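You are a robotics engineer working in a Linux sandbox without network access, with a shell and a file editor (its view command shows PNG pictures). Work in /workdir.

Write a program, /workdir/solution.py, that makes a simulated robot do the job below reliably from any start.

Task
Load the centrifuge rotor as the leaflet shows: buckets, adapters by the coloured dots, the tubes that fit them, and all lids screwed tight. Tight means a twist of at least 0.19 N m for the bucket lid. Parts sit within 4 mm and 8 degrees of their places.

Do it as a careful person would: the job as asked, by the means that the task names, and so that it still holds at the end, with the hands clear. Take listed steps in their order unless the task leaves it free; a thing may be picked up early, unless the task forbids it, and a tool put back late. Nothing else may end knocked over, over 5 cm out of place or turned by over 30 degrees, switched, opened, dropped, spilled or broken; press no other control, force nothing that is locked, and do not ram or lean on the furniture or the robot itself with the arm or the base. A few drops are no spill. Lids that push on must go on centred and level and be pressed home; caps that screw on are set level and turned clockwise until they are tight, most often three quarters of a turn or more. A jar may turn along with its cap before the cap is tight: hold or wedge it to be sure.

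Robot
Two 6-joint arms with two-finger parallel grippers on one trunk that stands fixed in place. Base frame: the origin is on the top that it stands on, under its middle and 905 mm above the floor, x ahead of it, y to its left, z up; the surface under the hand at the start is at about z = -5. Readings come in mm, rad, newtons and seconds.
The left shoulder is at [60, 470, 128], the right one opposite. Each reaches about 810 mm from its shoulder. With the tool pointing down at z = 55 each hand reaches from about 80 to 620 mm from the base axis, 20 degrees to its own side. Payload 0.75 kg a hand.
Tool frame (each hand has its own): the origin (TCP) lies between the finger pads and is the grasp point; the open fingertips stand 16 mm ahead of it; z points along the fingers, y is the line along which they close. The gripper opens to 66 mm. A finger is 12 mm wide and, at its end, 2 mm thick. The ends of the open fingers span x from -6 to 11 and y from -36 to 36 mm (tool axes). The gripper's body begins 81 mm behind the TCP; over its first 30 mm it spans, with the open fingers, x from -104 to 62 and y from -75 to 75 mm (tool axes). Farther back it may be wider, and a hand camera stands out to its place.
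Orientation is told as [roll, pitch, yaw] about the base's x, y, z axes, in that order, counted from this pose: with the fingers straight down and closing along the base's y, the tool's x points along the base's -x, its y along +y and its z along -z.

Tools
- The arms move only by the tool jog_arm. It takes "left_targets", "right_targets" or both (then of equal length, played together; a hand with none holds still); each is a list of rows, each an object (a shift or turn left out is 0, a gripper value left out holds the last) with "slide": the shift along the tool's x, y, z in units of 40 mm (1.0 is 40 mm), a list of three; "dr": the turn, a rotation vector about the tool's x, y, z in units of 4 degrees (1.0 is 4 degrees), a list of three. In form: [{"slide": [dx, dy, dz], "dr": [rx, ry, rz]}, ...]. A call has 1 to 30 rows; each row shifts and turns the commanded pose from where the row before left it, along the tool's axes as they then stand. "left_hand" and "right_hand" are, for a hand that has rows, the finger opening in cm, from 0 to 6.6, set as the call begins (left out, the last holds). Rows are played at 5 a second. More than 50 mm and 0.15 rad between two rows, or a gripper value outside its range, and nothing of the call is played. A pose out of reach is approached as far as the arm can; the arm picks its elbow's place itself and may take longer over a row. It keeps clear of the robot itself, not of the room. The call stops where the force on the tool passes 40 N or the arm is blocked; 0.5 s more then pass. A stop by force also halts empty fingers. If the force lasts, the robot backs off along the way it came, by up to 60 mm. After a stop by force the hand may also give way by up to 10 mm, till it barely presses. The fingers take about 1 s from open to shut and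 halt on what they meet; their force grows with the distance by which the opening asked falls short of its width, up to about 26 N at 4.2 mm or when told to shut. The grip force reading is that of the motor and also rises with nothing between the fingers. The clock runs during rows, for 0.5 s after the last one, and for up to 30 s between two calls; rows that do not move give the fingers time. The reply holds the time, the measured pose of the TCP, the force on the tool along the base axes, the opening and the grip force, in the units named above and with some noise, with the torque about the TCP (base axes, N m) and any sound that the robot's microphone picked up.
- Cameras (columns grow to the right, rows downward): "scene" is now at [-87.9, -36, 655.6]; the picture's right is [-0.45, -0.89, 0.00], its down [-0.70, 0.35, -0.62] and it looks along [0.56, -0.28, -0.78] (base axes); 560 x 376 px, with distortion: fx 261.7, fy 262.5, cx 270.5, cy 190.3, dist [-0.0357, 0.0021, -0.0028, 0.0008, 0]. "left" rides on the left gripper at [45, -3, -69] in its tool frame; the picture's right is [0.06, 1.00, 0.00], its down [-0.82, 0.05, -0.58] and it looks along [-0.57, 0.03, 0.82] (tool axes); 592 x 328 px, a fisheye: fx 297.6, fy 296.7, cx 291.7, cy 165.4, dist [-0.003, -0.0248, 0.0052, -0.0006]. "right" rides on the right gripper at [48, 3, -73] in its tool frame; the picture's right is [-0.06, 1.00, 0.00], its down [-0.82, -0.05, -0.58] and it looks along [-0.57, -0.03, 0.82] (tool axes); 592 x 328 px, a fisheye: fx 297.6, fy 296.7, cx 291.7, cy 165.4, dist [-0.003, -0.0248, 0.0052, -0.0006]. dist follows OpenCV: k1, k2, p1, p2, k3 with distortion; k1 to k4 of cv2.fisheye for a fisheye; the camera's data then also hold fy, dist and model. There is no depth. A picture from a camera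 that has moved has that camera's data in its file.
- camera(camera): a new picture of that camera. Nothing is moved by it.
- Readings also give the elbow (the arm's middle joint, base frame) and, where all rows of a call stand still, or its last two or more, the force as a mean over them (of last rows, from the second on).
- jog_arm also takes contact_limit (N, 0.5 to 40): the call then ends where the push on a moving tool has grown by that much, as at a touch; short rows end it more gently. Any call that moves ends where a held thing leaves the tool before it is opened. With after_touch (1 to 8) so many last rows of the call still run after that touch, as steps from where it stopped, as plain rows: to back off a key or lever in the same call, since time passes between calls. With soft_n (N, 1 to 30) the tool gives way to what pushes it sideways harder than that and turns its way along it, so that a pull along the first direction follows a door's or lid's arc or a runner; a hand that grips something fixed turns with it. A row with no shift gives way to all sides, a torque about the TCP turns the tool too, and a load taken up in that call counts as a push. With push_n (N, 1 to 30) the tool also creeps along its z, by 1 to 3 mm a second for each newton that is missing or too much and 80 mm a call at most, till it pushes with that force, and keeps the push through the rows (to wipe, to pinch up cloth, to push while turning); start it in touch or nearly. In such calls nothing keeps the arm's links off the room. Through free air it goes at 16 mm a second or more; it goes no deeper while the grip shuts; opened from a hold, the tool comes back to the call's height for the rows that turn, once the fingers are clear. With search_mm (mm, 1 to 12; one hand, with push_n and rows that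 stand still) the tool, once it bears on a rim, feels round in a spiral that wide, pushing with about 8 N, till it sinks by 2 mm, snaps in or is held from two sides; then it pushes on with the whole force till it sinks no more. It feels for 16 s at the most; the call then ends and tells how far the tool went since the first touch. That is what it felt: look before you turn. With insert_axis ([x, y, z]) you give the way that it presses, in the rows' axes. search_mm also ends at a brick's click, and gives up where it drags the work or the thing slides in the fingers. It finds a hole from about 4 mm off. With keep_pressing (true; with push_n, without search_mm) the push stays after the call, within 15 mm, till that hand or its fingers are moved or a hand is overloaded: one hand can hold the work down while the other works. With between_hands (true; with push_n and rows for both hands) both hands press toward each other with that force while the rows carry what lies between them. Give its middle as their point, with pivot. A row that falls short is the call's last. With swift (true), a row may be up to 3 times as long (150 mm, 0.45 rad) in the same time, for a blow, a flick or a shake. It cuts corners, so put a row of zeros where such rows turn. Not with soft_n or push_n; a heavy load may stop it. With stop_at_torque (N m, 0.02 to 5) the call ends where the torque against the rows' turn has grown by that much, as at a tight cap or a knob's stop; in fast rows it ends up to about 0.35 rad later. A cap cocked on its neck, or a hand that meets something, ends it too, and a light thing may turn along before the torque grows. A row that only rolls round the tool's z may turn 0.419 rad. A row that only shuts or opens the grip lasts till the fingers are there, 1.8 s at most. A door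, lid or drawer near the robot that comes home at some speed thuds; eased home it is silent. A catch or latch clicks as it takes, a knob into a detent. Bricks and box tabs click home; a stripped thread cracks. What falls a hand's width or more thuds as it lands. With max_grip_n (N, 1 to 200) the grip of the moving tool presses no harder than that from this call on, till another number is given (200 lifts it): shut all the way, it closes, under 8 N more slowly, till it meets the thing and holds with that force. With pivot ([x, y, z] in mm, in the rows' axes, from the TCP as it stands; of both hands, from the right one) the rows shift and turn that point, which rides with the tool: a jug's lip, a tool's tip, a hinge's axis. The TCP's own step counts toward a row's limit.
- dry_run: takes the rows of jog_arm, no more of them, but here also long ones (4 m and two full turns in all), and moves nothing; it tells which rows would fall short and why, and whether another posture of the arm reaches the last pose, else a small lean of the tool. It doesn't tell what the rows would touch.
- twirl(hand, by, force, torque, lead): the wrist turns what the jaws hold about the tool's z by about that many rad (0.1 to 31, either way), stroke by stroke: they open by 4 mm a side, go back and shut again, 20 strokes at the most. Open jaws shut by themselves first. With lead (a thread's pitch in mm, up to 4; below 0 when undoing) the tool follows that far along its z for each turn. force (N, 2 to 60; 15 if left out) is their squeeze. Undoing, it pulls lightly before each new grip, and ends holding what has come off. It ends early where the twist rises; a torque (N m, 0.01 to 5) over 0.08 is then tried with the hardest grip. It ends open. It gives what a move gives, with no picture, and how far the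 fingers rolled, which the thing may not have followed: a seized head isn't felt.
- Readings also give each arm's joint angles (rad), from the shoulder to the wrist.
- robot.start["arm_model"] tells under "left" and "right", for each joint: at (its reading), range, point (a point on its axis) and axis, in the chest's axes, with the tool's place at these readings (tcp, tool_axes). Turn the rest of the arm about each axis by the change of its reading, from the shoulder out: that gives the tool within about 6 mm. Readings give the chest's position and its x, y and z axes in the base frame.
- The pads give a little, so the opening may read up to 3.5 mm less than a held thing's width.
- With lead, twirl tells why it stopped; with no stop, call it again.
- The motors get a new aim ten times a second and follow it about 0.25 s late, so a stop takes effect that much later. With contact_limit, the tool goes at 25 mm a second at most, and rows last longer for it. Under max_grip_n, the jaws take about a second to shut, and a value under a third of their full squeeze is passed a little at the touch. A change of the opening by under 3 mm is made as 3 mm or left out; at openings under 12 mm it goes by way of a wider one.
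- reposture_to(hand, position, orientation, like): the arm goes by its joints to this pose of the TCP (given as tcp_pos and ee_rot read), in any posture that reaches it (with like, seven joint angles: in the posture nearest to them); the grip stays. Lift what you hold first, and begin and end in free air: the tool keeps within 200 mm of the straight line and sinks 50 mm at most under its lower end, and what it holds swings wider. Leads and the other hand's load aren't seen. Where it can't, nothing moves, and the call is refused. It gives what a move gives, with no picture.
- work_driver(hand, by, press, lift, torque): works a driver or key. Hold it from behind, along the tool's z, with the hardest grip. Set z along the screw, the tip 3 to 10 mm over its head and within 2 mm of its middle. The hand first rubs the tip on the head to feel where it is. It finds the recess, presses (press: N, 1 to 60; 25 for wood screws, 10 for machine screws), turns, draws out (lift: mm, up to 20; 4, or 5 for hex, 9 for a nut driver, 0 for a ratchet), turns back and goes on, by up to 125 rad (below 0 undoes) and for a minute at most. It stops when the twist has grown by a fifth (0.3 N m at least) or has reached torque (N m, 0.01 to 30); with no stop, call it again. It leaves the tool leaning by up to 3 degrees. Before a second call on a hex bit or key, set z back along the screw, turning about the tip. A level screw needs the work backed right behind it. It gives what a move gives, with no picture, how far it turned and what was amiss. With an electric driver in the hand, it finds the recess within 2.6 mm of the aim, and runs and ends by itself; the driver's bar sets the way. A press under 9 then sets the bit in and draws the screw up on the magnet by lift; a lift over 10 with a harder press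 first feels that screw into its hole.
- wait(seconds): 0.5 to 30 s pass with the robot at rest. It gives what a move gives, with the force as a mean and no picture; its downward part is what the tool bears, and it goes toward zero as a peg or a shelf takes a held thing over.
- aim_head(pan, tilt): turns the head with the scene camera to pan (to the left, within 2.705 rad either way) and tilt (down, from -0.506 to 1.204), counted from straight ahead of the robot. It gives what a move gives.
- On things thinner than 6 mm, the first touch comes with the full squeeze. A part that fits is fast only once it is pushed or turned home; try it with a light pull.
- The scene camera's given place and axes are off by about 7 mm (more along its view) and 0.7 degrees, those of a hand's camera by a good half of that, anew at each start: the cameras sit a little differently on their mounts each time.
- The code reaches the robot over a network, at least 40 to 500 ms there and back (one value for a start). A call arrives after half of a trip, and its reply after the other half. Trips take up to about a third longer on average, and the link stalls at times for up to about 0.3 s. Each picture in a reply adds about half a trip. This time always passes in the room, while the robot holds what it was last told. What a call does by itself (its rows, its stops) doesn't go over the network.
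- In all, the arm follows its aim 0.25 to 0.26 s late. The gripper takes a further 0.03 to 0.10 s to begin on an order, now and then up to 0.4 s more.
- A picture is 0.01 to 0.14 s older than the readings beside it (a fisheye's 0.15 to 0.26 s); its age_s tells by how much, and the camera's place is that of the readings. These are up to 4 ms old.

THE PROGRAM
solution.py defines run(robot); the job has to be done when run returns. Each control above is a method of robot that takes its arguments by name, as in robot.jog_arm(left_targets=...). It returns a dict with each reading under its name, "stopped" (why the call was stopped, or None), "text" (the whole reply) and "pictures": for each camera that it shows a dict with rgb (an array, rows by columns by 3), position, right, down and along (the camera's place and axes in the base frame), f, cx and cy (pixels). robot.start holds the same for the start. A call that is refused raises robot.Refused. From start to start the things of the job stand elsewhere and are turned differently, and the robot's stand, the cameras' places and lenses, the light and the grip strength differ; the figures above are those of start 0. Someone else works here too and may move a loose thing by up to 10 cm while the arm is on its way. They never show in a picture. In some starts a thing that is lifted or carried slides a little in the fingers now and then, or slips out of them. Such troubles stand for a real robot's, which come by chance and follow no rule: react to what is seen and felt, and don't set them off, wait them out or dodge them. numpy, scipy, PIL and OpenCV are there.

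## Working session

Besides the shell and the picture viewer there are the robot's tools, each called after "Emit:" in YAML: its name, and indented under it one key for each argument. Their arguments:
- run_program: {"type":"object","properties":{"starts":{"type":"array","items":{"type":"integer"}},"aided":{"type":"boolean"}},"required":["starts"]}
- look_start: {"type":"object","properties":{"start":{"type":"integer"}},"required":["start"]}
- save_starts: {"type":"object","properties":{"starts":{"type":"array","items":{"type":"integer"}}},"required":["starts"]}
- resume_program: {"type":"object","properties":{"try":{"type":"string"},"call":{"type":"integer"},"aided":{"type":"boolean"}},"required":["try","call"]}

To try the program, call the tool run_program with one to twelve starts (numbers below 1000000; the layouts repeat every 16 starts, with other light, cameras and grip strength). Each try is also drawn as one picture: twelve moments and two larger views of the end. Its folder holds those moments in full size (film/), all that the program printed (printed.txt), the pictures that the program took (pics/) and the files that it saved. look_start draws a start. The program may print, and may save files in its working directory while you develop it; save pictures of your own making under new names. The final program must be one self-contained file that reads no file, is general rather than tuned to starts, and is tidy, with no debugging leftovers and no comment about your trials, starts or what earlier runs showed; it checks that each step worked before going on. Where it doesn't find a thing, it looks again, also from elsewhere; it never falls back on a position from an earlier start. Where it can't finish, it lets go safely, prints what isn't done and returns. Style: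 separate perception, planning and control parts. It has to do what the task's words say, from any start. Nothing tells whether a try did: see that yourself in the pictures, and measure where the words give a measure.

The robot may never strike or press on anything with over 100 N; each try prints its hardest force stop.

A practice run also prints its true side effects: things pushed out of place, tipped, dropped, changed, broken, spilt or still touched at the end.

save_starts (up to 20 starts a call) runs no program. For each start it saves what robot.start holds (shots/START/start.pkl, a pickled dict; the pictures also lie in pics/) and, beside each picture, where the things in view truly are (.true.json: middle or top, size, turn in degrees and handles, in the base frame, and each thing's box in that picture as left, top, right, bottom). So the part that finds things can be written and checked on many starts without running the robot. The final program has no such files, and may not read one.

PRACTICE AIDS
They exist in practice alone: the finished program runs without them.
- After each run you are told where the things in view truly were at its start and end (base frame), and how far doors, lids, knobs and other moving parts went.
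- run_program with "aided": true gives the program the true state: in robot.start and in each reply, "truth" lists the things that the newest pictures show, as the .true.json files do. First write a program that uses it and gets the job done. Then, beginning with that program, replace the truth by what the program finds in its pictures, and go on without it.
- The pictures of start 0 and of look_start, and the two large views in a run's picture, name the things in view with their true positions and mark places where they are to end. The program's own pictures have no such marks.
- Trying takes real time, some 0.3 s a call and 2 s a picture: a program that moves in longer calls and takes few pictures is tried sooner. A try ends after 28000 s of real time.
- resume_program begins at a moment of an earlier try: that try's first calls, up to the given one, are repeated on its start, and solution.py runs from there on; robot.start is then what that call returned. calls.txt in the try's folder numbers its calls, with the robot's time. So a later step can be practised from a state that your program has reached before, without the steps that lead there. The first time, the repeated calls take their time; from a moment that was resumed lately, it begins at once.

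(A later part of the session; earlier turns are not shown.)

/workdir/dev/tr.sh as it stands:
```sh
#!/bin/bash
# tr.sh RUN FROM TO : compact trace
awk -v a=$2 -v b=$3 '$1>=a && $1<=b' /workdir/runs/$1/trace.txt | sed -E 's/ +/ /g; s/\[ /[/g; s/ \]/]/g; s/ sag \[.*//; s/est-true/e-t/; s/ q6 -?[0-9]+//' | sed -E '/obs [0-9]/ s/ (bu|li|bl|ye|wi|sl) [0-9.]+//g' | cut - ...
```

```bash
cd /workdir && cat src/b_parts.py; cat dev/lib.py; grep -h "NOTE reconsidered" runs/0{23,24,26,31}_*/trace.txt | wc -l; grep "NOTE reconsidered" runs/0{23,24,26,31}_*/trace.txt | cut -c1-150
```

```text
# ======================================================================================
# The parts
# ======================================================================================

DARKER, ANY, LIGHTER = -1, 0, 1
COLOUR_CUES = {"bright": 2, "orange": 3, "blue": 4, "yellow": 5, "broth": 6}


@dataclass(frozen=True)
class Shape:
    """A round part. An edge's cue tells what the picture turns to on crossing it inward."""
    colour: str
    height: float
    barrels: tuple      # (bottom, top, radius); the first is the one to grip
    rings: tuple        # round edges: (height, radius, cue)
    walls: tuple        # side outlines: (bottom, top, radius, cue)
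    flanks: tuple = ()  # what shows in place of the walls and the last ring when it is seen broadside

    @property
    def radius(self):
        return self.barrels[0][2]

    @property
    def coloured(self):
        """The bottom and the top of the stretch that has the colour."""
        return self.barrels[0][0] * (self.colour == "orange"), self.height


def adapter_shape(colour, bore):
    own = COLOUR_CUES[colour]
    return Shape(colour, 90, ((3, 88.2, 21.5),),
                 ((90, 21.5, own), (88, bore, DARKER), (2.6, 21.3, own)), ((4, 88, 21.5, own),))


def tube_shape(cap, body, cone):
    orange, bright, broth = (COLOUR_CUES[colour] for colour in ("orange", "bright", "broth"))
    return Shape("orange", 114.5, ((104, 114.5, cap), (cone, 104, body), (0, cone, body / 2)),
                 ((114.5, cap, orange), (104, cap, orange), (cone, body, bright)),
                 ((cone + 5, 100, body, bright),),
                 ((105.5, 113, cap, orange), (cone + 3, 45, body - 1.3, broth), (47, 72, body - 1.3, broth)))


SHAPES = {
    "rotor": Shape("dark", 10.2, ((2, 10.2, 99.7),), ((10.2, 99.7, ANY), (1.7, 99.7, DARKER)), ()),
    "bucket": Shape("dark", 78, ((67, 78, 24.5), (3.1, 67, 25.6)),
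                    ((78, 23.2, DARKER), (3.1, 25.6, ANY)), ((5, 64, 25.6, ANY),)),
    "blue adapter": adapter_shape("blue", 14.75),
    "yellow adapter": adapter_shape("yellow", 8.75),
    "wide tube": tube_shape(16.8, 13.8, 15),
    "slim tube": tube_shape(10.8, 7.8, 15.5),
    "lid": Shape("clear", 61.2, ((11.4, 61.2, 27.2), (0, 11.4, 28.6)),
                 ((61.2, 27.2, ANY), (0, 28.6, DARKER), (11.4, 28.6, LIGHTER)),
                 ((14, 60, 27.2, ANY),)),
}
WANTED = {"rotor": 1, "blue adapter": 2, "yellow adapter": 2, "wide tube": 2, "slim tube": 2,
          "bucket": 4, "lid": 4}

PIN_HEIGHT, PIN_RADIUS, PIN_END = 45.7, 3.5, 35.6
HUB_HALF, HUB_TOP = 35.4, 67.3
DOT_PLACE, DOT_RADIUS = 24.0, 7.85
FORK_INNER, FORK_OUTER, FORK_END = 27.4, 36.6, 85.0
SLOT_PLACE = 68.0
RACK_FLOOR, RACK_TOP = 4.0, 40.0

STANDING = [np.eye(4)]
LYING = make_pose(rot_y(np.pi / 2))
WAYS_TO_REST = (STANDING, [make_pose(DOWN)], [spin(angle) @ LYING for angle in np.radians(np.arange(0, 360, 10))])


def rested(kind, pose):
    """The nearest pose in which a part rests on the tray: on an end or lying; a tube stands in the rack."""
    shape, axis = SHAPES[kind], pose[:3, 2]
    level = unit(axis * (UP if abs(axis[2]) > 0.7 else 1 - UP))
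    pose = nudged(pose, np.r_[0, 0, 0, np.cross(axis, level)])
    pose[2, 3] = (shape.radius * norm(level[:2]) + shape.height * (level[2] < 0)
                  + RACK_FLOOR * (level[2] > 0 and kind.endswith("tube")))
    return pose


def look_alikes(kind, pose):
    """Poses that leave a part's coloured stretch in place: end for end or, if it lies, turned round."""
    half = np.mean(SHAPES[kind].coloured)
    if abs(pose[2, 2]) > 0.7:
        return [pose @ shift(z=2 * half) @ make_pose(DOWN)]
    centre = shift(*apply(pose, UP * half))
    return [centre @ spin(turn) @ inverse(centre) @ pose for turn in np.radians(np.arange(0, 360, 2))]


def ring_edges(height, radius, cue, count, centre=(0, 0)):
    """Edge samples are rows of point, tangent, inward direction and cue."""
    angle = np.arange(count) * 2 * np.pi / count
    c, s, zero = np.cos(angle), np.sin(angle), np.zeros(count)
    return np.stack([centre[0] + radius * c, centre[1] + radius * s, zero + height,
                     -s, c, zero, -c, -s, zero, zero + cue], 1)


def line_edges(start, end, inward, cue, count):
    rest = np.r_[unit(np.subtract(end, start)), inward, cue]
    return np.hstack([np.linspace(start, end, count), np.tile(rest, (count, 1))])


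def wall_edges(bottom, top, radius, cue, eye, count):
    """The two lines along which the eye sees a cylinder's wall end."""
    spread = np.arccos(min(radius / (norm(eye[:2]) + 1e-9), 1))
    sides = [rot_z(bearing(eye) + sign * spread)[:, 0] for sign in (1, -1)]
    return np.vstack([line_edges(side * radius + UP * bottom, side * radius + UP * top,
                                 -side, cue, count) for side in sides])


def moved_edges(pose, edges):
    turn = pose[:3, :3].T
    return np.hstack([apply(pose, edges[:, :3]), edges[:, 3:6] @ turn, edges[:, 6:9] @ turn,
                      edges[:, 9:]])


def pin_edges(eye):
    """The edges of the two pins that a bucket hangs by."""
    edges = []
    for sign in (1, -1):
        pin = make_pose(rot_x(sign * np.pi / 2), UP * PIN_HEIGHT)
        sides = wall_edges(28, PIN_END - 1, PIN_RADIUS, ANY, apply(inverse(pin), eye), 5)
        edges.append(moved_edges(pin, np.vstack([sides, ring_edges(PIN_END, PIN_RADIUS, ANY, 8)])))
    return np.vstack(edges)


def hub_edges():
    """The edges of the rotor's dots, hub and forks."""
    quarter = [ring_edges(HUB_TOP + 0.3, DOT_RADIUS, ANY, 16, (DOT_PLACE, 0)),
               line_edges((HUB_HALF, -23, HUB_TOP), (HUB_HALF, 23, HUB_TOP), (-1, 0, 0), LIGHTER, 9)]
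    for y, inward in ((FORK_INNER, 1), (FORK_OUTER, -1), (-FORK_INNER, -1), (-FORK_OUTER, 1)):
        quarter.append(line_edges((41, y, HUB_TOP), (56, y, HUB_TOP), (0, inward, 0), LIGHTER, 4))
    return np.vstack([moved_edges(spin(k * np.pi / 2), np.vstack(quarter)) for k in range(4)])


HUB_EDGES = hub_edges()
HUB_BOXES = [(30, HUB_TOP, -HUB_HALF, HUB_HALF, -HUB_HALF, HUB_HALF)] + [
    (42, HUB_TOP, *box) for band in ((FORK_INNER, FORK_OUTER), (-FORK_OUTER, -FORK_INNER))
    for box in ((-FORK_END, FORK_END, *band), (*band, -FORK_END, FORK_END))]


def edges_of(kind, eye):
    """All edge samples of a part as seen from the eye, both in the part's frame."""
    shape = SHAPES[kind]
    (top, *lower), walls = shape.rings, shape.walls
    if shape.flanks and norm(eye[:2]) > 1.3 * abs(eye[2] - shape.height / 2):
        lower, walls = lower[:-1], shape.flanks
    if eye[2] < shape.height:
        # From the side, the top's outer rim shows, and so does the end of the foot's chamfer.
        top = shape.height, shape.radius, top[2]
        lower = [(height * (height > 5), radius, cue if height < eye[2] else ANY) for height, radius, cue in lower]
    edges = [ring_edges(*ring, int(36 + 0.7 * ring[1])) for ring in [top] + lower]
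    if shape.colour != "dark" and eye[2] > shape.height:
        # The near half of the top's rim is a mere crease and hardly shows.
        edges[0] = edges[0][((edges[0][:, :3] - eye) * edges[0][:, 6:9]).sum(1) < 0]
    edges += [wall_edges(*wall, eye, 12) for wall in walls]
    if kind == "bucket":
        edges.append(pin_edges(eye))
    if kind == "rotor":
        edges.append(HUB_EDGES)
    return np.vstack(edges)


def hidden_by(kind, points, eye, margin):
    """Which of the points the part, swollen by the margin, hides from the eye."""
    ray = eye - points + 1e-9

    def slab(axis, low, high):
        ends = (np.array([[low - margin], [high + margin]]) - points[:, axis]) / ray[:, axis]
        return ends.min(0), ends.max(0)

    def disc(radius):
        a, b = (ray[:, :2] ** 2).sum(1), (ray[:, :2] * points[:, :2]).sum(1)
        c = (points[:, :2] ** 2).sum(1) - (radius + margin) ** 2
        root = np.sqrt(np.maximum(b * b - a * c, 0))
        return (-b - root) / a, (-b + root) / a

    solids = [(slab(2, bottom, top), disc(radius)) for bottom, top, radius in SHAPES[kind].barrels]
    if kind == "rotor":
        solids += [(slab(2, *box[:2]), slab(0, *box[2:4]), slab(1, *box[4:])) for box in HUB_BOXES]
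    hidden = np.zeros(len(points), bool)
    for spans in map(np.array, solids):
        hidden |= np.maximum(spans[:, 0].max(0), 0) < np.minimum(spans[:, 1].min(0), 1)
    return hidden


import glob,pickle,sys,time,json
for _f in sorted(glob.glob('/workdir/src/[a-z]_*.py')): exec(compile(open(_f).read(),_f,'exec'))
sys.path.insert(0,'/workdir/dev')
from mont import mont
np.set_printoptions(precision=2,suppress=True,linewidth=220)
def given(p):
    u,_,v=np.linalg.svd(np.array([p['right'],p['down'],p['along']]).T);return make_pose(u@v,p['position'])
def readtool(r,h): return make_pose(Rotation.from_euler('xyz',r[h+'_ee_rot']).as_matrix()@DOWN,r[h+'_tcp_pos'])
def overlay(view,world,scale=1.6,gamma=.7):
    a=cv2.resize((255*(np.clip(view.image,0,255)/255.)**gamma).astype(np.uint8),None,fx=scale,fy=scale,interpolation=cv2.INTER_CUBIC)
    s=world._in_camera(view,np.zeros(len(world.covariance)))
    for t,o in world._outlines(view,s,world.things).items():
        for p in o.pixels: cv2.circle(a,tuple(np.round(((p+.5)*scale-.5)*16).astype(int).tolist()),10,(255,0,0),-1,cv2.LINE_AA,4)
    return a
def truth_of(s):
    T=json.load(open(glob.glob(f'/workdir/shots/{s}/pics/*scene*.true.json')[0]));return T if isinstance(T,list) else T.get('things',T)
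NAME={'bucket':'rotor bucket','lid':'bucket lid','blue adapter':'tube adapter','yellow adapter':'tube adapter','wide tube':'wide culture tube','slim tube':'slim culture tube'}
def survey0(w,v):
    out=''
    for kind,n in WANTED.items():
        spots=grid(np.arange(150,520,8),np.arange(-520,520,8)) if kind=='rotor' else spots_around(w.things[0].middle,220,460,4)
        P=w.search(v,kind,spots);out+=' %s %d'%(kind[:4],len(P)) if len(P)!=n else ''
        for p in P[:n]: t=w.add(kind,p);w.loosen_resting(t,20)
    return out
import types as _ty
_m=_ty.ModuleType('sol');_m.__dict__.update({k:v for k,v in globals().items() if isinstance(v,type)});sys.modules['sol']=_m
def load_obs(run,n):
    w,args,sought,truth=pickle.load(open(f'/workdir/runs/{run}/obs/%03d.pkl'%n,'rb'))
    for t in w.things:
        t.shape=SHAPES[t.kind];t.is_tube=t.kind.endswith('tube')
        if not hasattr(t,'sunk'): t.sunk=0 if t.held else HANDLING[t.kind].mouth if t.seated else 36*t.is_tube
    return w,View(*args),sought,truth
def plain(view,scale=1.6,gamma=.7): return cv2.resize((255*(np.clip(view.image,0,255)/255.)**gamma).astype(np.uint8),None,fx=scale,fy=scale,interpolation=cv2.INTER_CUBIC)
def save(a,name='/tmp/o.png'): cv2.imwrite(name,a[...,::-1])
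def hits(view,world,things,scale=3,gamma=.7):
    a=plain(view,scale,gamma);s=world._in_camera(view,np.zeros(len(world.covariance)))
    for t,o in world._outlines(view,s,things).items():
        d,w=view.nearest_edges(o,2)
        for p,dd,ww in zip(o.pixels,d,w):
            k=ww*(abs(dd)<1.3);cv2.circle(a,tuple(np.round(((p+.5)*scale-.5)*16).astype(int).tolist()),22,(int(255*(1-k)),int(255*k),int(255*(ww<.5))),-1,cv2.LINE_AA,4)
    return a
def _old(self,d):
    self.__dict__.update(d)
    if 'slots' in d: self.indices=d['slots']
Thing.__setstate__=HeadRig.__setstate__=HandRig.__setstate__=_old
103
runs/023_start64/trace.txt:  64        NOTE reconsidered bucket [-0.2 -0.  -0.5] [-0.1  0.2 -1.3]
runs/023_start64/trace.txt: 532        NOTE reconsidered lid [-1.5  2.2  0.9] [3.7 2.1 0. ]
runs/023_start65/trace.txt:  96      NOTE reconsidered bucket [ 0.4 -0.1 -2.1] [-0.1 -0.3 -0. ]
runs/023_start66/trace.txt: 135      NOTE reconsidered bucket [ 0.2 -1.   4.5] [-0.5  0.3  0.9]
runs/023_start69/trace.txt: 131        NOTE reconsidered bucket [ 4.9 -7.1  0.8] [-6.5 -4.4  1.3]
runs/023_start69/trace.txt: 547        NOTE reconsidered lid [ 1.1 -0.9  1.4] [1.4 2.3 0. ]
runs/023_start69/trace.txt: 595        NOTE reconsidered lid [0.3 1.3 1.6] [-1.4  0.8  0. ]
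runs/023_start70/trace.txt: 136      NOTE reconsidered bucket [-0.8  0.1  0.5] [-0.2  0.7  1.1]
runs/023_start70/trace.txt: 400        NOTE reconsidered lid [ 0.5  0.3 -1.3] [ 2.5  0.8 -0. ]
runs/023_start72/trace.txt: 201        NOTE reconsidered yellow adapter [-0.7  0.6 -2.7] [0.8 0.2 0. ]
runs/023_start72/trace.txt: 280        NOTE reconsidered blue adapter [-0.5 -0.3 -4.3] [-0.2  0.3  0. ]
runs/023_start72/trace.txt: 326        NOTE reconsidered wide tube [ 0.2 -0.2 -5.6] [-0.  -0.1 -0. ]
runs/023_start73/trace.txt: 122      NOTE reconsidered bucket [-0.4 -0.3 -0.2] [-0.6 -0.2  1.1]
runs/023_start75/trace.txt:  61      NOTE reconsidered bucket [0.1 0.3 2.2] [ 0.2 -0.4  0.7]
runs/023_start77/trace.txt: 117      NOTE reconsidered bucket [-0.4  0.1 -2.8] [-0.1  0.4  0.3]
runs/023_start77/trace.txt: 420        NOTE reconsidered lid [ 0.2 -1.1  0.5] [0.5 2.  0. ]
runs/023_start77/trace.txt: 481      NOTE reconsidered lid [  0.    0.1 -17.3] [0.6 0.1 0. ]
runs/023_start77/trace.txt: 569        NOTE reconsidered lid [0.3 0.2 1.5] [-1.4  2.5 -0. ]
runs/023_start77/trace.txt: 586        NOTE reconsidered lid [ 1.1 -0.   0.5] [-2.7  0.   0. ]
runs/024_start101/trace.txt:  64        NOTE reconsidered bucket [-0.3 -0.1 -0.6] [-0.3  0.3  0.3]
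runs/024_start101/trace.txt: 389        NOTE reconsidered lid [0.7 0.1 2. ] [-2.2  1.5  0. ]
runs/024_start104/trace.txt:  73        NOTE reconsidered bucket [ 3.3 -6.2  1. ] [-4.9 -2.7 -0.5]
runs/024_start104/trace.txt: 200      NOTE reconsidered bucket [-0.3 -0.2  2.1] [-0.3 -0.2 -0.4]
runs/024_start104/trace.txt: 203        NOTE reconsidered bucket [-0.1  0.2 -2.1] [0.5 0.1 0.4]
runs/024_start117/trace.txt: 149        NOTE reconsidered bucket [-0.1 -0.2 -1.8] [-0.1  0.1  1.3]
runs/024_start117/trace.txt: 539        NOTE reconsidered lid [0.9 0.4 2.1] [ 2.1  2.  -0. ]
runs/024_start117/trace.txt: 583        NOTE reconsidered lid [0.7 0.2 1.8] [-2.   0.7  0. ]
runs/024_start67/trace.txt:  64        NOTE reconsidered bucket [-0.1 -0.1 -0.4] [-0.2  0.1 -1. ]
runs/024_start67/trace.txt:  68        NOTE reconsidered bucket [ 0.   0.1 -0.4] [ 0.   0.  -0.1]
runs/024_start67/trace.txt: 138        NOTE reconsidered bucket [-1.6 11.2  6.4] [10.5  1.6  0.9]
runs/024_start67/trace.txt: 372        NOTE reconsidered lid [0.7 0.7 1.9] [-1.1  2.  -0. ]
runs/024_start71/trace.txt:  84        NOTE reconsidered bucket [ 0.3 -5.9  0.7] [-5.2 -0.2 -0.2]
runs/024_start71/trace.txt:  92        NOTE reconsidered bucket [-1.2  3.8 -1.4] [ 3.2  1.2 -1.6]
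runs/024_start71/trace.txt: 321        NOTE reconsidered wide tube [ 1.6  0.1 -5.2] [-0.2 -0.6 -0. ]
runs/024_start71/trace.txt: 577        NOTE reconsidered lid [0.7 0.9 1.4] [-1.6  2.3 -0. ]
runs/024_start76/trace.txt:  66        NOTE reconsidered bucket [-0.1 -0.4  2.6] [ 0.1  0.1 -0.1]
runs/024_start76/trace.txt: 373        NOTE reconsidered lid [-0.9 -0.8 -0.2] [-1.   1.9  0. ]
runs/024_start85/trace.txt: 123        NOTE reconsidered bucket [ 9.2  0.3 -1. ] [ 0.2 -7.4 -0.1]
runs/024_start85/trace.txt: 129        NOTE reconsidered bucket [-18.8  -3.1   6.2] [-2.1 16.1  2. ]
runs/024_start85/trace.txt: 149      NOTE reconsidered bucket [-0.1  0.  -0.5] [-0.1  0.1  1.1]
runs/024_start85/trace.txt: 445        NOTE reconsidered lid [2.3 2.  1.3] [-2.3  2.5 -0. ]
runs/024_start85/trace.txt: 458        NOTE reconsidered lid [ 1.8  2.6 -1.8] [-0.8  2.1 -0. ]
runs/024_start85/trace.txt: 550        NOTE reconsidered lid [0.8 0.8 1. ] [-1.7  0.7  0. ]
runs/024_start86/trace.txt: 135        NOTE reconsidered bucket [-0.1  0.2 -1.7] [0.4 0.2 0.6]
runs/024_start88/trace.txt: 451        NOTE reconsidered lid [0.7 0.6 2.2] [-2.5  0.7  0. ]
runs/024_start90/trace.txt: 472      NOTE reconsidered lid [-0.2  0.5 -2.4] [-1.  -1.1  0. ]
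runs/026_start106/trace.txt: 515        NOTE reconsidered lid [ 0.1 -0.6  1.7] [1.2 2.7 0. ]
runs/026_start113/trace.txt: 530        NOTE reconsidered lid [0.7 0.5 1.5] [-1.9  2.3 -0. ]
runs/026_start114/trace.txt:  69        NOTE reconsidered bucket [ 0.1 -0.4  2.5] [ 0.3 -0.   1.1]
runs/026_start118/trace.txt:  64        NOTE reconsidered bucket [-0.1  0.  -1.3] [ 0.1  0.1 -0.5]
runs/026_start118/trace.txt: 493      NOTE reconsidered lid [-1.8 -0.9  0.9] [-0.1  0.7  0. ]
runs/026_start118/trace.txt: 501        NOTE reconsidered lid [ 2.3  1.5 -0.5] [ 1.7 -2.6 -0. ]
runs/026_start122/trace.txt: 100        NOTE reconsidered bucket [ 6.3 -0.2  2.2] [-0.2 -6.3  0.4]
runs/026_start122/trace.txt: 437        NOTE reconsidered lid [-0.6  0.9  1.1] [-1.4  1.3  0. ]
runs/026_start122/trace.txt: 448        NOTE reconsidered lid [0.4 1.2 0.6] [2.2 2.1 0. ]
runs/026_start122/trace.txt: 479        NOTE reconsidered lid [-0.5  0.7  1.7] [ 2.3 -1.2  0. ]
runs/026_start122/trace.txt: 560        NOTE reconsidered lid [1.1 0.  2.1] [1.8 1.4 0. ]
runs/026_start133/trace.txt: 136      NOTE reconsidered bucket [-0.1 -0.1 -0.4] [0.1 0.2 0.1]
runs/026_start133/trace.txt: 179      NOTE reconsidered bucket [-0.2  0.5 -0.5] [0.1 0.2 1.7]
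runs/026_start133/trace.txt: 490        NOTE reconsidered lid [1.3 0.2 2.2] [ 2.3  1.8 -0. ]
runs/026_start136/trace.txt:  75        NOTE reconsidered bucket [ 3.5 -6.7  0.8] [-6.1 -3.1  1.2]
runs/026_start136/trace.txt:  96        NOTE reconsidered bucket [-1.3  2.4  0.2] [2.9 1.5 2.5]
runs/026_start136/trace.txt: 607        NOTE reconsidered lid [-0.8 -0.1  1.5] [ 2.2  1.5 -0. ]
runs/026_start149/trace.txt: 463      NOTE reconsidered lid [ 1.1 -0.5  2.2] [-1.  -1.3  0. ]
runs/026_start149/trace.txt: 499        NOTE reconsidered lid [0.8 0.9 1.6] [-2.3  0.7  0. ]
runs/026_start149/trace.txt: 517        NOTE reconsidered lid [-0.3  0.5 -0.8] [ 0.1 -1.7 -0. ]
runs/026_start181/trace.txt: 286      NOTE reconsidered slim tube [ 3.5  0.5 -0.7] [ 0.1 -1.6 -0. ]
runs/026_start181/trace.txt: 472        NOTE reconsidered lid [1.3 1.5 1.9] [-2.3  1.   0. ]
runs/026_start197/trace.txt: 373      NOTE reconsidered lid [0.9 1.9 1.6] [ 1.3 -1.  -0. ]
runs/026_start197/trace.txt: 428        NOTE reconsidered lid [-1.2  0.9  1.1] [ 2.3 -1.3  0. ]
runs/026_start197/trace.txt: 471        NOTE reconsidered lid [ 0.4 -0.9  1.8] [1.9 3.5 0. ]
runs/031_start144/trace.txt:  64        NOTE reconsidered bucket [-0.2 -0.2 -0.4] [-0.2  0.1 -0.9]
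runs/031_start144/trace.txt: 525        NOTE reconsidered lid [ 1.2 -0.5  1.8] [-2.1  1.6  0. ]
runs/031_start147/trace.txt:  64        NOTE reconsidered bucket [-0.1 -1.   1.4] [-0.2 -0.1 -2.5]
runs/031_start147/trace.txt: 350        NOTE reconsidered slim tube [-9.9 -4.5  3.5] [-2.2  4.7 -0. ]
runs/031_start147/trace.txt: 354        NOTE reconsidered slim tube [-11.6  -4.3   2.1] [-2.1  5.7 -0. ]
runs/031_start147/trace.txt: 359        NOTE reconsidered slim tube [-14.1  -3.    2.5] [-1.5  6.6 -0.2]
runs/031_start147/trace.txt: 401        NOTE reconsidered slim tube [ 20.1 -11.8   3.7] [ -7.3 -11.7  -0.5]
runs/031_start147/trace.txt: 422      NOTE reconsidered slim tube [-6.4  4.4 -0.3] [ 2.4  3.6 -0. ]
runs/031_start147/trace.txt: 460        NOTE reconsidered lid [ 2.1  0.9 -1.1] [-0.3  0.2  0. ]
runs/031_start147/trace.txt: 501        NOTE reconsidered lid [0.5 0.5 0.9] [-3.   2.1  0. ]
runs/031_start148/trace.txt: 136      NOTE reconsidered bucket [-0.5 -0.1  2.5] [-0.   0.  -0.1]
runs/031_start151/trace.txt: 504        NOTE reconsidered lid [1.3 0.1 1.4] [-1.7  1.7 -0. ]
runs/031_start152/trace.txt: 431        NOTE reconsidered lid [-0.3  1.1  0.4] [-1.6  0.7  0. ]
runs/031_start152/trace.txt: 625        NOTE reconsidered lid [1.1 1.1 0.9] [-1.7  1.8  0. ]
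runs/031_start154/trace.txt: 276      NOTE reconsidered slim tube [ 8.4  7.  -0.7] [ 3.2 -3.6  0. ]
runs/031_start154/trace.txt: 493        NOTE reconsidered lid [ 1.3 -1.6  1.2] [ 0.9  2.  -0. ]
runs/031_start155/trace.txt: 345        NOTE reconsidered lid [1.3 1.8 1.3] [-0.6  2.4  0. ]
runs/031_start158/trace.txt: 507        NOTE reconsidered lid [1.7 1.2 1.9] [-2.2  1.5  0. ]
runs/031_start168/trace.txt:  83      NOTE reconsidered bucket [0.  0.3 2.8] [ 0.5 -0.  -0.3]
runs/031_start168/trace.txt: 160      NOTE reconsidered bucket [-0.3 -0.   2.6] [ 0.3  0.4 -0.3]
runs/031_start168/trace.txt: 187      NOTE reconsidered bucket [-0.2 -0.1  2.2] [-0.4 -0.3 -0.2]
runs/031_start168/trace.txt: 189      NOTE reconsidered bucket [-0.1 -0.1 -2.2] [0.3 0.2 0.5]
runs/031_start168/trace.txt: 209      NOTE reconsidered bucket [ 0.  -0.2 -0.6] [-0.1 -0.  -0.3]
runs/031_start168/trace.txt: 586        NOTE reconsidered lid [2.2 0.8 1.5] [-2.1  0.1 -0. ]
runs/031_start184/trace.txt: 177      NOTE reconsidered bucket [0.4 0.9 2.6] [ 0.6 -1.  -0.1]
runs/031_start184/trace.txt: 180        NOTE reconsidered bucket [-0.3  0.1 -2.1] [0.4 0.3 0.5]
runs/031_start184/trace.txt: 579        NOTE reconsidered lid [-1.  -1.7  1.7] [-3.3  0.2 -0. ]
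runs/031_start184/trace.txt: 604        NOTE reconsidered lid [1.2 0.7 1.2] [1.1 1.8 0. ]
runs/031_start213/trace.txt: 191      NOTE reconsidered bucket [-0.1  0.2 -0.4] [ 0.1 -0.   1.4]
runs/031_start213/trace.txt: 208        NOTE reconsidered bucket [-0.1 -3.4  1. ] [-3.7 -0.1 -2.6]
runs/031_start213/trace.txt: 591        NOTE reconsidered lid [-0.2  0.4 -4.6] [0.6 0.2 0. ]
runs/031_start213/trace.txt: 659        NOTE reconsidered lid [1.1 0.  1.6] [2.1 2.8 0. ]
```

```bash
cd /workdir && cat src/e_control.py; sed -n 270,345p src/c_perception.py
```

```text
# ======================================================================================
# Control
# ======================================================================================


class Setback(Exception):
    """A step did not work out; it may be tried again."""


class Unfinished(Exception):
    """The job cannot be carried on."""


def given_pose(picture):
    """The camera's pose as the robot gives it."""
    u, _, v = np.linalg.svd(np.array([picture["right"], picture["down"], picture["along"]]).T)
    return make_pose(u @ v, picture["position"])


class Link:
    """Calls the robot and keeps its newest readings."""

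    def __init__(self, robot):
        self.robot = robot
        self.readings = dict(robot.start)

    def call(self, name, **arguments):
        try:
            reply = getattr(self.robot, name)(**arguments)
        except self.robot.Refused as refusal:
            raise Setback(f"{name} was refused: {refusal}") from refusal
        self.readings.update(reply)
        return reply

    def picture(self, camera):
        return self.call("camera", camera=camera)["pictures"][camera]


def joint_give(joints):
    """How far the joints sag from their command, and how far friction holds them back from it."""
    load = (norm(apply(forward(joints), -UP * HAND_LENGTH / 2)[:2]) - 120) / 300
    return (np.array([0, 20 * load, 7, 0, 0, 0]) * 1e-3,
            np.array([2.8, 9 + 10 * load, 7.5, 3.2, 4.3, 3.4]) * 1e-3)


def command_for(joints, drag):
    """The command that holds the joints here; drag tells which way it pulls each, from -1 to 1."""
    sag, band = joint_give(joints)
    return joints - sag + drag * band


def rows_between(start, end):
    """Rows that take the commanded joint angles from the start to the end."""
    step = offset(inverse(forward(start)) @ forward(end), np.eye(4))
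    if norm(step[:3]) > 45 or norm(step[3:]) > 0.145:
        return rows_between(start, (start + end) / 2) + rows_between((start + end) / 2, end)
    return [{"slide": (step[:3] / 40).tolist(), "dr": (np.degrees(step[3:]) / 4).tolist()}]


class Arm:
    """Moves one arm through true tool poses, leading each joint by its sag and friction."""
    LEAST_STEP = np.array([1.0, 2.0, 1.2, 1.5, 1.2, 2.5]) * 1e-3
    BEARING_DOWN = np.array([-1, 1.25, -1, -1, -1, -1])     # the least drag on each joint

    def __init__(self, link, side):
        self.link, self.side = link, side
        mount = inverse(self._read_tool()) @ given_pose(link.picture(side))
        self.rig = HandRig(SHOULDERS[side], mount)
        self.drag = np.zeros(6)
        self.load = None
        self.calibrated = False

    def reading(self, name):
        return np.array(self.link.readings[f"{self.side}_{name}"], float)

    def _read_tool(self):
        rotation = Rotation.from_euler("xyz", self.reading("ee_rot")).as_matrix() @ DOWN
        return make_pose(rotation, self.reading("tcp_pos"))

    @property
    def joints(self):
        return backward(shift(*-self.rig.shoulder) @ self._read_tool())

    @property
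    def tool(self):
        return self.rig.tool(self.joints)

    @property
    def opening(self):
        return float(self.reading("grip_width"))

    @property
    def twist(self):
        """The torque against a clockwise turn of the tool."""
        return -self.reading("wrist_torque") @ self._read_tool()[:3, 2]

    @property
    def pressing(self):
        """Whether the tool bears on something below it, by more than friction can feign."""
        return self.reading("wrist_force")[2] > 11

    @property
    def pinch(self):
        """The frame in the middle of the grip on the load, with the tool's axes."""
        height = apply(inverse(self.load.pose) @ self.tool, (2, 0, 5))[2]
        return make_pose(self.tool[:3, :3], apply(self.load.pose, UP * min(height, self.load.shape.height - 5)))

    def view(self):
        return View(self.link.picture(self.side), self.rig, self.joints, self.opening)

    def _jog(self, rows, **options):
        """Play the rows; tells why the robot stopped early, if it did."""
        for first in range(0, len(rows), 30):
            before = self.tool
            reply = self.link.call("jog_arm", **{f"{self.side}_targets": rows[first:first + 30]}, **options)
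            if self.load:
                self.load.pose = self.tool @ inverse(before) @ self.load.pose
            if reply["stopped"]:
                return reply["stopped"]
        return None

    def _command(self, commands, **options):
        """Take the commanded joint angles through these; tells why the robot stopped early, if it did."""
        rows = [row for pair in zip(commands, commands[1:]) for row in rows_between(*pair)]
        stopped = self._jog(rows + [{}, {}], **options)
        sag, band = joint_give(self.joints)
        self.drag = ((self.joints if stopped else commands[-1]) - self.joints + sag) / band
        return stopped

    def creep(self, start, end):
        """Add the small step between two poses to the command, without jolting the joints by a new lead."""
        command = command_for(self.joints, self.drag)
        self._command([command, command + self.rig.joints(end) - self.rig.joints(start)])

    def attempt(self, poses, touching=False, least_drag=-1, **options):
        """Follow the poses; tells why the robot stopped early, if it did."""
        start = aim = self.joints
        path = np.array([self.rig.joints(pose) for pose in poses])
        commands, drag = [command_for(start, self.drag)], np.clip(self.drag, -0.5, 0.5)
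        for index, joints in enumerate(path):
            ahead = path[index:] - aim
            far = np.abs(ahead) > self.LEAST_STEP
            drag = np.where(far.any(0), np.sign(ahead[far.argmax(0), range(6)]), drag)
            aim = np.where((np.abs(drag) == 1) & ((joints - aim) * drag > 0), joints, aim)
            commands.append(command_for(aim, np.maximum(drag, least_drag)))
        if "stop_at_torque" in options:
            # The robot watches the torque about the axis of the first row, so that row only rolls.
            commands.insert(1, np.r_[commands[0][:5], commands[1][5]])
        stopped = self._command(commands, **options)
        if not (touching or stopped):
            moved = np.abs(self.joints - start) > 2 * self.LEAST_STEP
            self.drag = np.clip(np.where(moved, (self.drag + drag) / 2, self.drag), -1.1, 1.1)
        return stopped

    def bear_along(self, poses, **options):
        """Attempt the poses with the shoulder bearing down throughout, so that the load is never lifted."""
        return self.attempt(poses, touching=True, least_drag=self.BEARING_DOWN, **options)

    def follow(self, poses, **options):
        stopped = self.attempt(poses, **options)
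        if stopped:
            raise Setback(f"the {self.side} arm stopped: {stopped}")

    def straight(self, goal, step=5.0, **options):
        """Go straight to the goal; gives the step by which the tool misses it."""
        if not self.rig.reaches(goal, -0.1):
            raise Setback(f"the {self.side} arm does not reach that far")
        self.follow(between(self.rig, self.tool, goal, step), **options)
        return offset(self.tool, goal)

    def settle(self, goal, sideways, upward):
        """Go to the goal and correct the rest till it is about within these bounds; tells whether it is."""
        for slack in (1, 1.2, 1.5, 1.8, 2):
            miss = self.straight(goal)
            if norm(miss[:2]) < slack * sideways and abs(miss[2]) < slack * upward:
                return True
            if self.pressing and miss[2] > 4:
                break
        return False

    def descend(self, goal):
        """Go down toward the goal, and push on once if it is only friction that holds the tool up."""
        if self.straight(goal, touching=True)[2] > 3.5 and not self.pressing:
            self.drag = np.clip(self.drag, -1.1, 1.1)
            self.straight(goal, touching=True)

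    def grip(self, opening):
        self._jog([{}], **{f"{self.side}_hand": opening / 10})

    def has_hold_of(self, part):
        """Whether the fingers stand as far apart as the part is wide."""
        return any(-4.5 < self.opening - 2 * radius < 4 for _, _, radius in part.shape.barrels[:2])

    def hold(self, part):
        """Shut the fingers on the part, which centres it between them."""
        self.grip(0)
        if not self.has_hold_of(part):
            self.grip(opening_round(part.kind, part.pose))
            part.lose()
            raise Setback(f"the fingers missed the {part.kind}")
        aside = apply(inverse(self.tool), part.top)[1]
        part.pose = shift(*-aside * self.tool[:3, 1]) @ part.pose
        self.load, part.held = part, True

    def release(self, opening):
        if self.load:
            self.load.held, self.load = False, None
        self.grip(opening)

    def back_off(self, distance):
        self.straight(eased(self.rig, self.tool @ shift(z=-distance)), 8)


        def score(turn):
            pose = seen_at @ spin(turn)
            pins = self.outline(bucket, pose, others, pin_edges(inverse(pose)[:3, 3]))
            if len(pins.cues) < 3:
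                return 0
            distance, weight = self.nearest_edges(pins, 2.5)
            # A pin glints on its inside and has plain ground about it.
            mm = self.lens.focal[0] / norm(pins.points).mean()
            across = pins.pixels + np.multiply.outer([1.7 * mm, 0, -2.5, -2.5 - 1.5 * mm], pins.normals)
            texture = [1.5, 3, -2.25, -2.25] @ self.contrast(across, pins.normals, pins.cues, 0.6)
            return np.sum(weight * np.exp(-distance ** 2 / 2) + texture - 0.25)

        return max(np.radians(np.arange(-90, 90)), key=lambda turn: score(turn) - min(10 * abs(turn), 1.5))


class HeadRig:
    """The scene camera; its values are how far it truly sits from its given place."""
    DOUBT = np.array([7, 7, 12, 0.012, 0.012, 0.012])
    DRIFT = np.array([0.5, 0.5, 0.5, 0.001, 0.001, 0.001])

    def __init__(self):
        self.values = np.zeros(6)
        self.indices = None

    def camera(self, reading, change=0.0):
        return reading @ nudged(np.eye(4), self.values + change)


class HandRig:
    """An arm with its camera; its values are the errors of joints, base, camera mount and tool."""
    DOUBT = np.repeat([0.012, 0.045, 6, 0.006, 3.5, 0.005, 0.5, 0.002], 3)
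    DRIFT = np.repeat([1e-4, 2e-4, 0.05, 1e-4, 0.02, 2e-5, 0, 0], 3)
    SAG = slice(18, 24)

    def __init__(self, shoulder, given_mount):
        self.shoulder, self.given_mount = shoulder, given_mount
        self.values = np.zeros(24)
        self.indices = None

    def mount(self, change=0.0):
        return nudged(self.given_mount, (self.values + change)[12:18])

    def tool(self, joints, change=0.0):
        values = self.values + change
        base = nudged(shift(*self.shoulder), values[6:12])
        return nudged(base @ forward(joints + values[:6]), values[self.SAG])

    def camera(self, joints, change=0.0):
        return self.tool(joints, change) @ self.mount(change)

    def body(self, joints):
        """Balls (x, y, z, radius) that cover the arm."""
        tool = self.tool(joints)
        knots = [(*self.shoulder, 70), (*(self.shoulder + rot_z(joints[0]) @ rot_y(joints[1]) @ UPPER_ARM), 70),
                 (*apply(tool, -UP * HAND_LENGTH), 55), (*apply(tool, (-15, 0, -100)), 95), (*tool[:3, 3], 45)]
        return np.vstack(np.linspace(knots[:-1], knots[1:], 8))

    def joints(self, tool):
        """The joint readings at which the tool truly has this pose."""
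        base = nudged(shift(*self.shoulder), self.values[6:12])
        return backward(inverse(base) @ nudged(tool, -self.values[self.SAG])) - self.values[:6]

    def reaches(self, tool, spare=0.0):
        """Whether the arm gets to this pose with so much of its joints' ranges to spare."""
        joints = self.joints(tool)
        return bool(np.all(joints > JOINT_MIN + spare) and np.all(joints < JOINT_MAX - spare / 3))


class Thing:
    """A part on the bench, in the hand or in the rotor."""

    def __init__(self, kind, pose=None, indices=None):
        self.kind, self.shape, self.pose, self.indices = kind, SHAPES[kind], pose, indices
        self.is_tube = kind.endswith("tube")
        self.sunk = (RACK_TOP - RACK_FLOOR) * self.is_tube      # how much of its lower end is out of sight
        self.home = pose        # where it last stood
```

```bash
cd /workdir && cat dev/harness.py; dev/tr.sh 031_start154 272 290; dev/tr.sh 031_start147 420 436; du -sh runs; ls -d runs/*/obs | wc -l
```

```text
# ---------------- development harness (not part of the final program)
import pickle as _pk, sys as _sys, types as _ty, time as _tm, base64 as _b64, zlib as _zl, os as _os, functools as _ft, traceback as _tb
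np.set_printoptions(precision=1,suppress=True,linewidth=220)
_m=_ty.ModuleType('sol');_sys.modules['sol']=_m
for _k,_v in list(globals().items()):
    if isinstance(_v,type) and _v.__module__==Shape.__module__ and _k!='Shape': _v.__module__='sol';setattr(_m,_k,_v)
Shape.__module__='sol';_m.Shape=Shape
_NAME={'bucket':'rotor bucket','lid':'bucket lid','blue adapter':'tube adapter','yellow adapter':'tube adapter','wide tube':'wide culture tube','slim tube':'slim culture tube'}
class _D: calls=0;depth=0;L=None;nv=0;truth={};log=[];t0=_tm.time()
_LOG=open('trace.txt','w',buffering=1)
def _p(*a):
    print('%4d'%_D.calls,'  '*_D.depth,*a,file=_LOG)
    if a[0] in('SOUND','SETBACK'): print(_D.calls,*[str(x)[:60] for x in a[1:]])
def _true(t):
    T=[x for x in _D.L.link.readings.get('truth',[]) if x['name']==_NAME.get(t.kind)]
    if not T: return ''
    x=min(T,key=lambda x:norm(t.middle-x['centre']))
    return 'est-true %s tilt %.1f/%s yaw %.0f'%(t.middle-x['centre'],np.degrees(slant(t.pose)),x['tilt'],(np.degrees(bearing(t.pose[:,0]))-x['yaw']+90)%180-90 if t.kind=='bucket' else x['yaw'])
_call=Link.call
def _c(self,name,**k):
    r=_call(self,name,**k);_D.calls+=1
    _D.log.append((_D.calls,name,k,{a:b for a,b in r.items() if a!='pictures'}))
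    if r.get('stopped'): _p('STOPPED',r['stopped'][11:18],r['stopped'].split(':')[1][:50] if ':' in r['stopped'] else r['stopped'])
    if 'left the tool' in str(r.get('stopped')) and 'truth' in r and _D.L.active.load:
        t=_D.L.active.load;_p('SOUND','DROP',t.kind,'from',t.middle,'hand x',_D.L.active.tool[:2,0])
    for l in r['text'].split('\n'):
        if 'sound' in l or 'heard' in l: _p('SOUND',l)
    return r
Link.call=_c
Link.__getstate__=lambda s:dict(readings={k:v for k,v in s.readings.items() if k!='pictures'})
_vi=View.__init__
def _v(self,picture,rig,reading,opening=None): _vi(self,picture,rig,reading,opening);self.args=(picture,rig,reading,opening)
View.__init__=_v
_ob=World.observe
def _o(self,view,sought=()):
    _D.nv+=1;_os.makedirs('obs',exist_ok=True);_pk.dump((self,view.args,list(sought),_D.L.link.readings.get('truth')),open('obs/%03d.pkl'%_D.nv,'wb'))
    b={t:t.pose for t in sought};m=_ob(self,view,sought)
    _p('obs %d'%_D.nv,' '.join('%s%s %.2f'%(t.kind[:2],'*'*(t in sought),x) for t,x in m.items()),'sag',view.rig.values[18:21])
    for t in sought: d=offset(t.pose,b[t]);_p('   ',t.kind,'moved',d[:3],np.degrees(d[3:]),'at',t.pose[:3,3],_true(t))
    return m
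World.observe=_o
_rc=World.reconsider
def _r(self,view,things,motions,**k):
    b=things[-1].pose;r=_rc(self,view,things,motions,**k)
    if b is not things[-1].pose: d=offset(things[-1].pose,b);_p('NOTE','reconsidered',things[-1].kind,d[:3],np.degrees(d[3:]))
    return r
World.reconsider=_r
_se=World.search
def _s(self,view,kind,spots,*attitudes):
    _D.nv+=1;_os.makedirs('obs',exist_ok=True);_pk.dump((self,view.args,[],_D.L.link.readings.get('truth')),open('obs/%03d.pkl'%_D.nv,'wb'))
    P=_se(self,view,kind,spots,*attitudes);_p('obs %d search'%_D.nv,kind,spots.mean(0),*['%s ax %s'%(apply(p,UP*SHAPES[kind].height/2),p[:3,2]) for p in P[:4]]);return P
World.search=_s
_at=Arm.attempt
def _a(self,poses,**k):
    r=_at(self,poses,**k);e=offset(self.tool,poses[-1]);_D.log.append((_D.calls,'ctl',self.side,[self.rig.joints(p) for p in poses],self.joints,self.drag))
    _p('go',self.side[0],len(poses),self.tool[:3,3],'err',e[:3],np.degrees(e[3:]),'q6 %.0f'%np.degrees(self.joints[5]),'F',self.reading('wrist_force'),'Tz %.2f w %.1f'%(self.twist,self.opening),*(('foot %.1f'%self.load.pose[2,3],_true(self.load)) if self.load else ()));return r
Arm.attempt=_a
_cr=Arm.creep
def _k(self,a,b):
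    _cr(self,a,b);e=offset(self.tool,b)
    _p('go',self.side[0],1,self.tool[:3,3],'err',e[:3],np.degrees(e[3:]),'q6 %.0f'%np.degrees(self.joints[5]),'F',self.reading('wrist_force'),'Tz %.2f w %.1f'%(self.twist,self.opening),'foot %.1f'%self.load.pose[2,3],_true(self.load))
Arm.creep=_k
def _trace(name):
    f=getattr(Loader,name)
    def g(self,*a,**k):
        _D.L=self;mv=[x for x in a if isinstance(x,Move)]
        if name=='advance':
            _os.makedirs('state',exist_ok=True);_pk.dump((self,_D.calls),open('state/%04d.pkl'%_D.calls,'wb'))
        _p('>',name,*(['%s %s tilt %.0f cost %.2f slot %s'%(m.side,m.part.kind,np.degrees(m.tilt),m.cost,m.slot.quarter if m.slot else (m.spot[:2,3].round().tolist()+[round(float(m.spot[2,2]))])) for m in mv] if name=='take' else []),*([x.kind for x in a if isinstance(x,Thing)]),*(['t=%.0f wall %.0f'%(self.link.readings['time'],_tm.time()-_D.t0)] if name=='advance' else []));_D.depth+=1
        try:
            r=f(self,*a,**k)
            if name=='screw': _p('turned %.0f'%np.degrees(a[1].turned),a[1].tight)
            if name=='inspect_slot':
                for t in a[1].parts: _p('slot',t.kind,(inverse(a[1].frame)@t.pose)[:3,3],_true(t))
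            return r
        except (Setback,Unfinished) as e:
            if not hasattr(e,'told'): e.told=1;_p('SETBACK',e)
            raise
        finally: _D.depth-=1
    setattr(Loader,name,g)
for _n in 'prepare survey calibrate advance take insert set_down screw tighten line_up inspect_slot recover find_again find_in_slot find_on_bench find_rotor straighten withdraw'.split():
    if hasattr(Loader,_n): _trace(_n)
_run=run
def run(robot):
    if _STATE:
        def init(self,robot):
            L,_D.calls=_pk.loads(_zl.decompress(_b64.b64decode(_STATE)));self.__dict__.update(L.__dict__);self.link.robot=robot;_D.L=self
        Loader.__init__=init;Loader.prepare=lambda s:None
    try: _run(robot)
    except Exception: print(_tb.format_exc())
    finally: _pk.dump(_D.log,open('log.pkl','wb'));print('calls',_D.calls,'wall',round(_tm.time()-_D.t0))
 272 obs 100 sl* 0.91
 272 slim tube moved [-0.2 -0.2 0.] [-0. 0.1 -0.1] at [244.3 -306.3 4.] 
 273 go r 6 [244.3 -307.1 115.5] err [1.1 0.1 -1.1] [-0.4 -0.1 -0.2] F [-0.1 0.1 7.5] Tz 0.01 w 43.7
 275 go r 8 [243.2 -307.7 162.4] err [-1.1 -0.7 -2.7] [0. 0.3 0.1] F [0.4 3. -9.6] Tz -0.02 w 20.3 foot 51.3 
 276 NOTE reconsidered slim tube [8.4 7. -0.7] [3.2 -3.6 0.]
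 276 obs 101 ro 0.95 sl* 0.80
 276 slim tube moved [-0.2 -0.4 0.1] [-0.1 0.1 0.] at [251.3 -300.9 50.7] 
 276 > insert
 277 go r 20 [321.5 68.2 242.] err [0.7 -1.3 1.4] [-0.1 -0.4 0.] F [-8.6 -15.7 -7.] Tz 0.01 w 20.3 foot 129.5 
 277 > line_up
 278 go r 3 [323.6 68.4 234.3] err [2.8 -1.1 3.2] [0.4 -0. -0.5] F [14.2 27.8 10.6] Tz -0.03 w 20.3 foot 121.8 
 279 obs 102 sl* 0.79
 279 slim tube moved [-1.3 -2.4 0.3] [-1. 0.2 0.2] at [324. 69.1 122.] 
 280 go r 3 [320.3 70.5 221.5] err [-0.8 0.7 0.3] [-0. 0.3 -0.] F [14. 28.6 10.6] Tz -0.02 w 20.3 foot 109.4 
 281 go r 3 [320.9 70.7 238.] err [-0.3 0.9 -2.2] [-0.4 -0.2 0.3] F [-10.6 -22.3 -11.3] Tz 0.00 w 20.3 foot 125.9 
 282 go r 2 [321.5 70.2 230.7] err [0.4 0.3 0.] [0. -0.1 -0.] F [14.4 29.5 11.3] Tz -0.00 w 20.3 foot 118.6 
 283 obs 103 sl* 0.83
 283 slim tube moved [-0. -0.6 0.3] [-0.4 0. 0.] at [322.9 71.4 118.9] 
 284 go r 2 [320.9 70.4 221.4] err [-0.3 0.5 0.4] [-0.3 0.2 -0.2] F [14.5 29.4 10.4] Tz -0.00 w 20.3 foot 109.5 
 285 go r 2 [321.5 69.6 212.] err [0.3 -0.3 -0.9] [0.4 0.1 -0.1] F [11.3 21.2 5.4] Tz -0.03 w 20.3 foot 100.2 
 286 go r 2 [321.5 70. 202.7] err [0.3 0.1 -0.3] [0.4 -0. -0.1] F [15.3 27.5 8.6] Tz 0.03 w 20.3 foot 90.8 
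 287 go r 7 [321.7 69.1 167.2] err [0.4 -0.8 -0.7] [0.6 -0.3 -0.1] F [12.6 25.6 5.8] Tz -0.01 w 20.3 foot 55.4 
 288 go r 6 [322. 68.6 139.5] err [0.7 -1.3 -2.4] [0.3 -0.4 -0.1] F [2.9 3.8 6.2] Tz -0.05 w 20.3 foot 27.7 
 289 go r 2 [322.1 71.5 134.1] err [0.9 1.6 1.7] [0.7 -0.2 -0.2] F [2. 2.9 6.4] Tz 0.02 w 20.3 foot 22.3 
 421 go r 8 [360.6 -681.1 166.1] err [0.6 -0.2 0.1] [0. -0. 0.1] F [2.3 -0.6 -7.4] Tz 0.02 w 20.0 foot 54.2 
 422 NOTE reconsidered slim tube [-6.4 4.4 -0.3] [2.4 3.6 -0.]
 422 obs 138 sl* 0.81
 422 slim tube moved [-0.1 0.3 0.2] [0.1 0.1 -0.] at [351.4 -675.1 54.] 
 422 > insert
 423 go r 16 [300.1 -391.1 241.8] err [0.4 1. 1.] [-0.2 0.2 -0.1] F [-8.4 -4.6 -5.7] Tz 0.06 w 20.0 foot 129.1 
 423 > line_up
 424 go r 3 [299.7 -392.2 229.3] err [0. -0.1 -2.] [-0. 0.2 0.4] F [9.6 4.8 4.4] Tz -0.01 w 20.0 foot 116.6 
 425 obs 139 ro 0.98 sl* 0.73
 425 slim tube moved [0.7 0.9 0.1] [0.3 0. 0.1] at [297.9 -392.3 116.7] 
 426 go r 2 [299.6 -392.1 221.2] err [-0.1 0.1 -0.6] [0.1 -0.1 -0.1] F [9.9 2.1 4.6] Tz 0.01 w 20.0 foot 108.6 
 427 go r 2 [299.3 -392.3 214.5] err [-0.3 -0.1 0.7] [-0.2 -0.2 -0.1] F [0. -1.2 4.4] Tz -0.03 w 20.0 foot 101.9 
 428 go r 3 [298.8 -392.4 203.3] err [-0.9 -0.2 -0.5] [-0.3 -0. -0.2] F [0.1 -1.3 5.7] Tz -0.00 w 20.0 foot 90.7 
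 429 go r 7 [299.4 -391.5 168.9] err [-0.2 0.7 0.1] [-0.2 -0.1 -0.2] F [-0.3 -0.5 5.6] Tz 0.02 w 20.0 foot 56.3 
 430 go r 6 [298.8 -391.7 142.1] err [-0.8 0.4 -0.7] [-0.2 -0. -0.1] F [-1.4 0.5 4.9] Tz 0.01 w 20.0 foot 29.5 
 431 go r 2 [299.7 -391.4 134.7] err [0. 0.7 1.5] [0.2 -0.4 -0.1] F [-1.4 1.4 10.4] Tz -0.02 w 20.0 foot 22.1 
 433 go r 6 [296.4 -390.5 179.7] err [0.2 2.1 0.2] [0.3 -0. -0.] F [1.8 1.6 -7.1] Tz -0.02 w 44.2
 433 > inspect_slot
 434 obs 140 ro 0.93 sl* 0.78
 434 slim tube moved [-0.8 0.5 0.] [0.2 -0.1 -0.] at [296.7 -392.5 22.2] 
 434 slot bucket [1.1 -1.5 11.7] 
 434 slot yellow adapter [0.3 -0.6 15.7] 
 434 slot slim tube [-0.2 -0.3 21.7] 
 434 > advance t=783 wall 1011
 435 obs 141 ro 0.80
 435 > take right lid tilt 0 cost 0.00 slot 3
 436 go r 22 [332.6 24.4 124.6] err [-2.6 0.2 16.6] [1.6 -0.8 0.1] F [6.2 11.7 4.7] Tz 0.03 w 66.0
24G	runs
134
```

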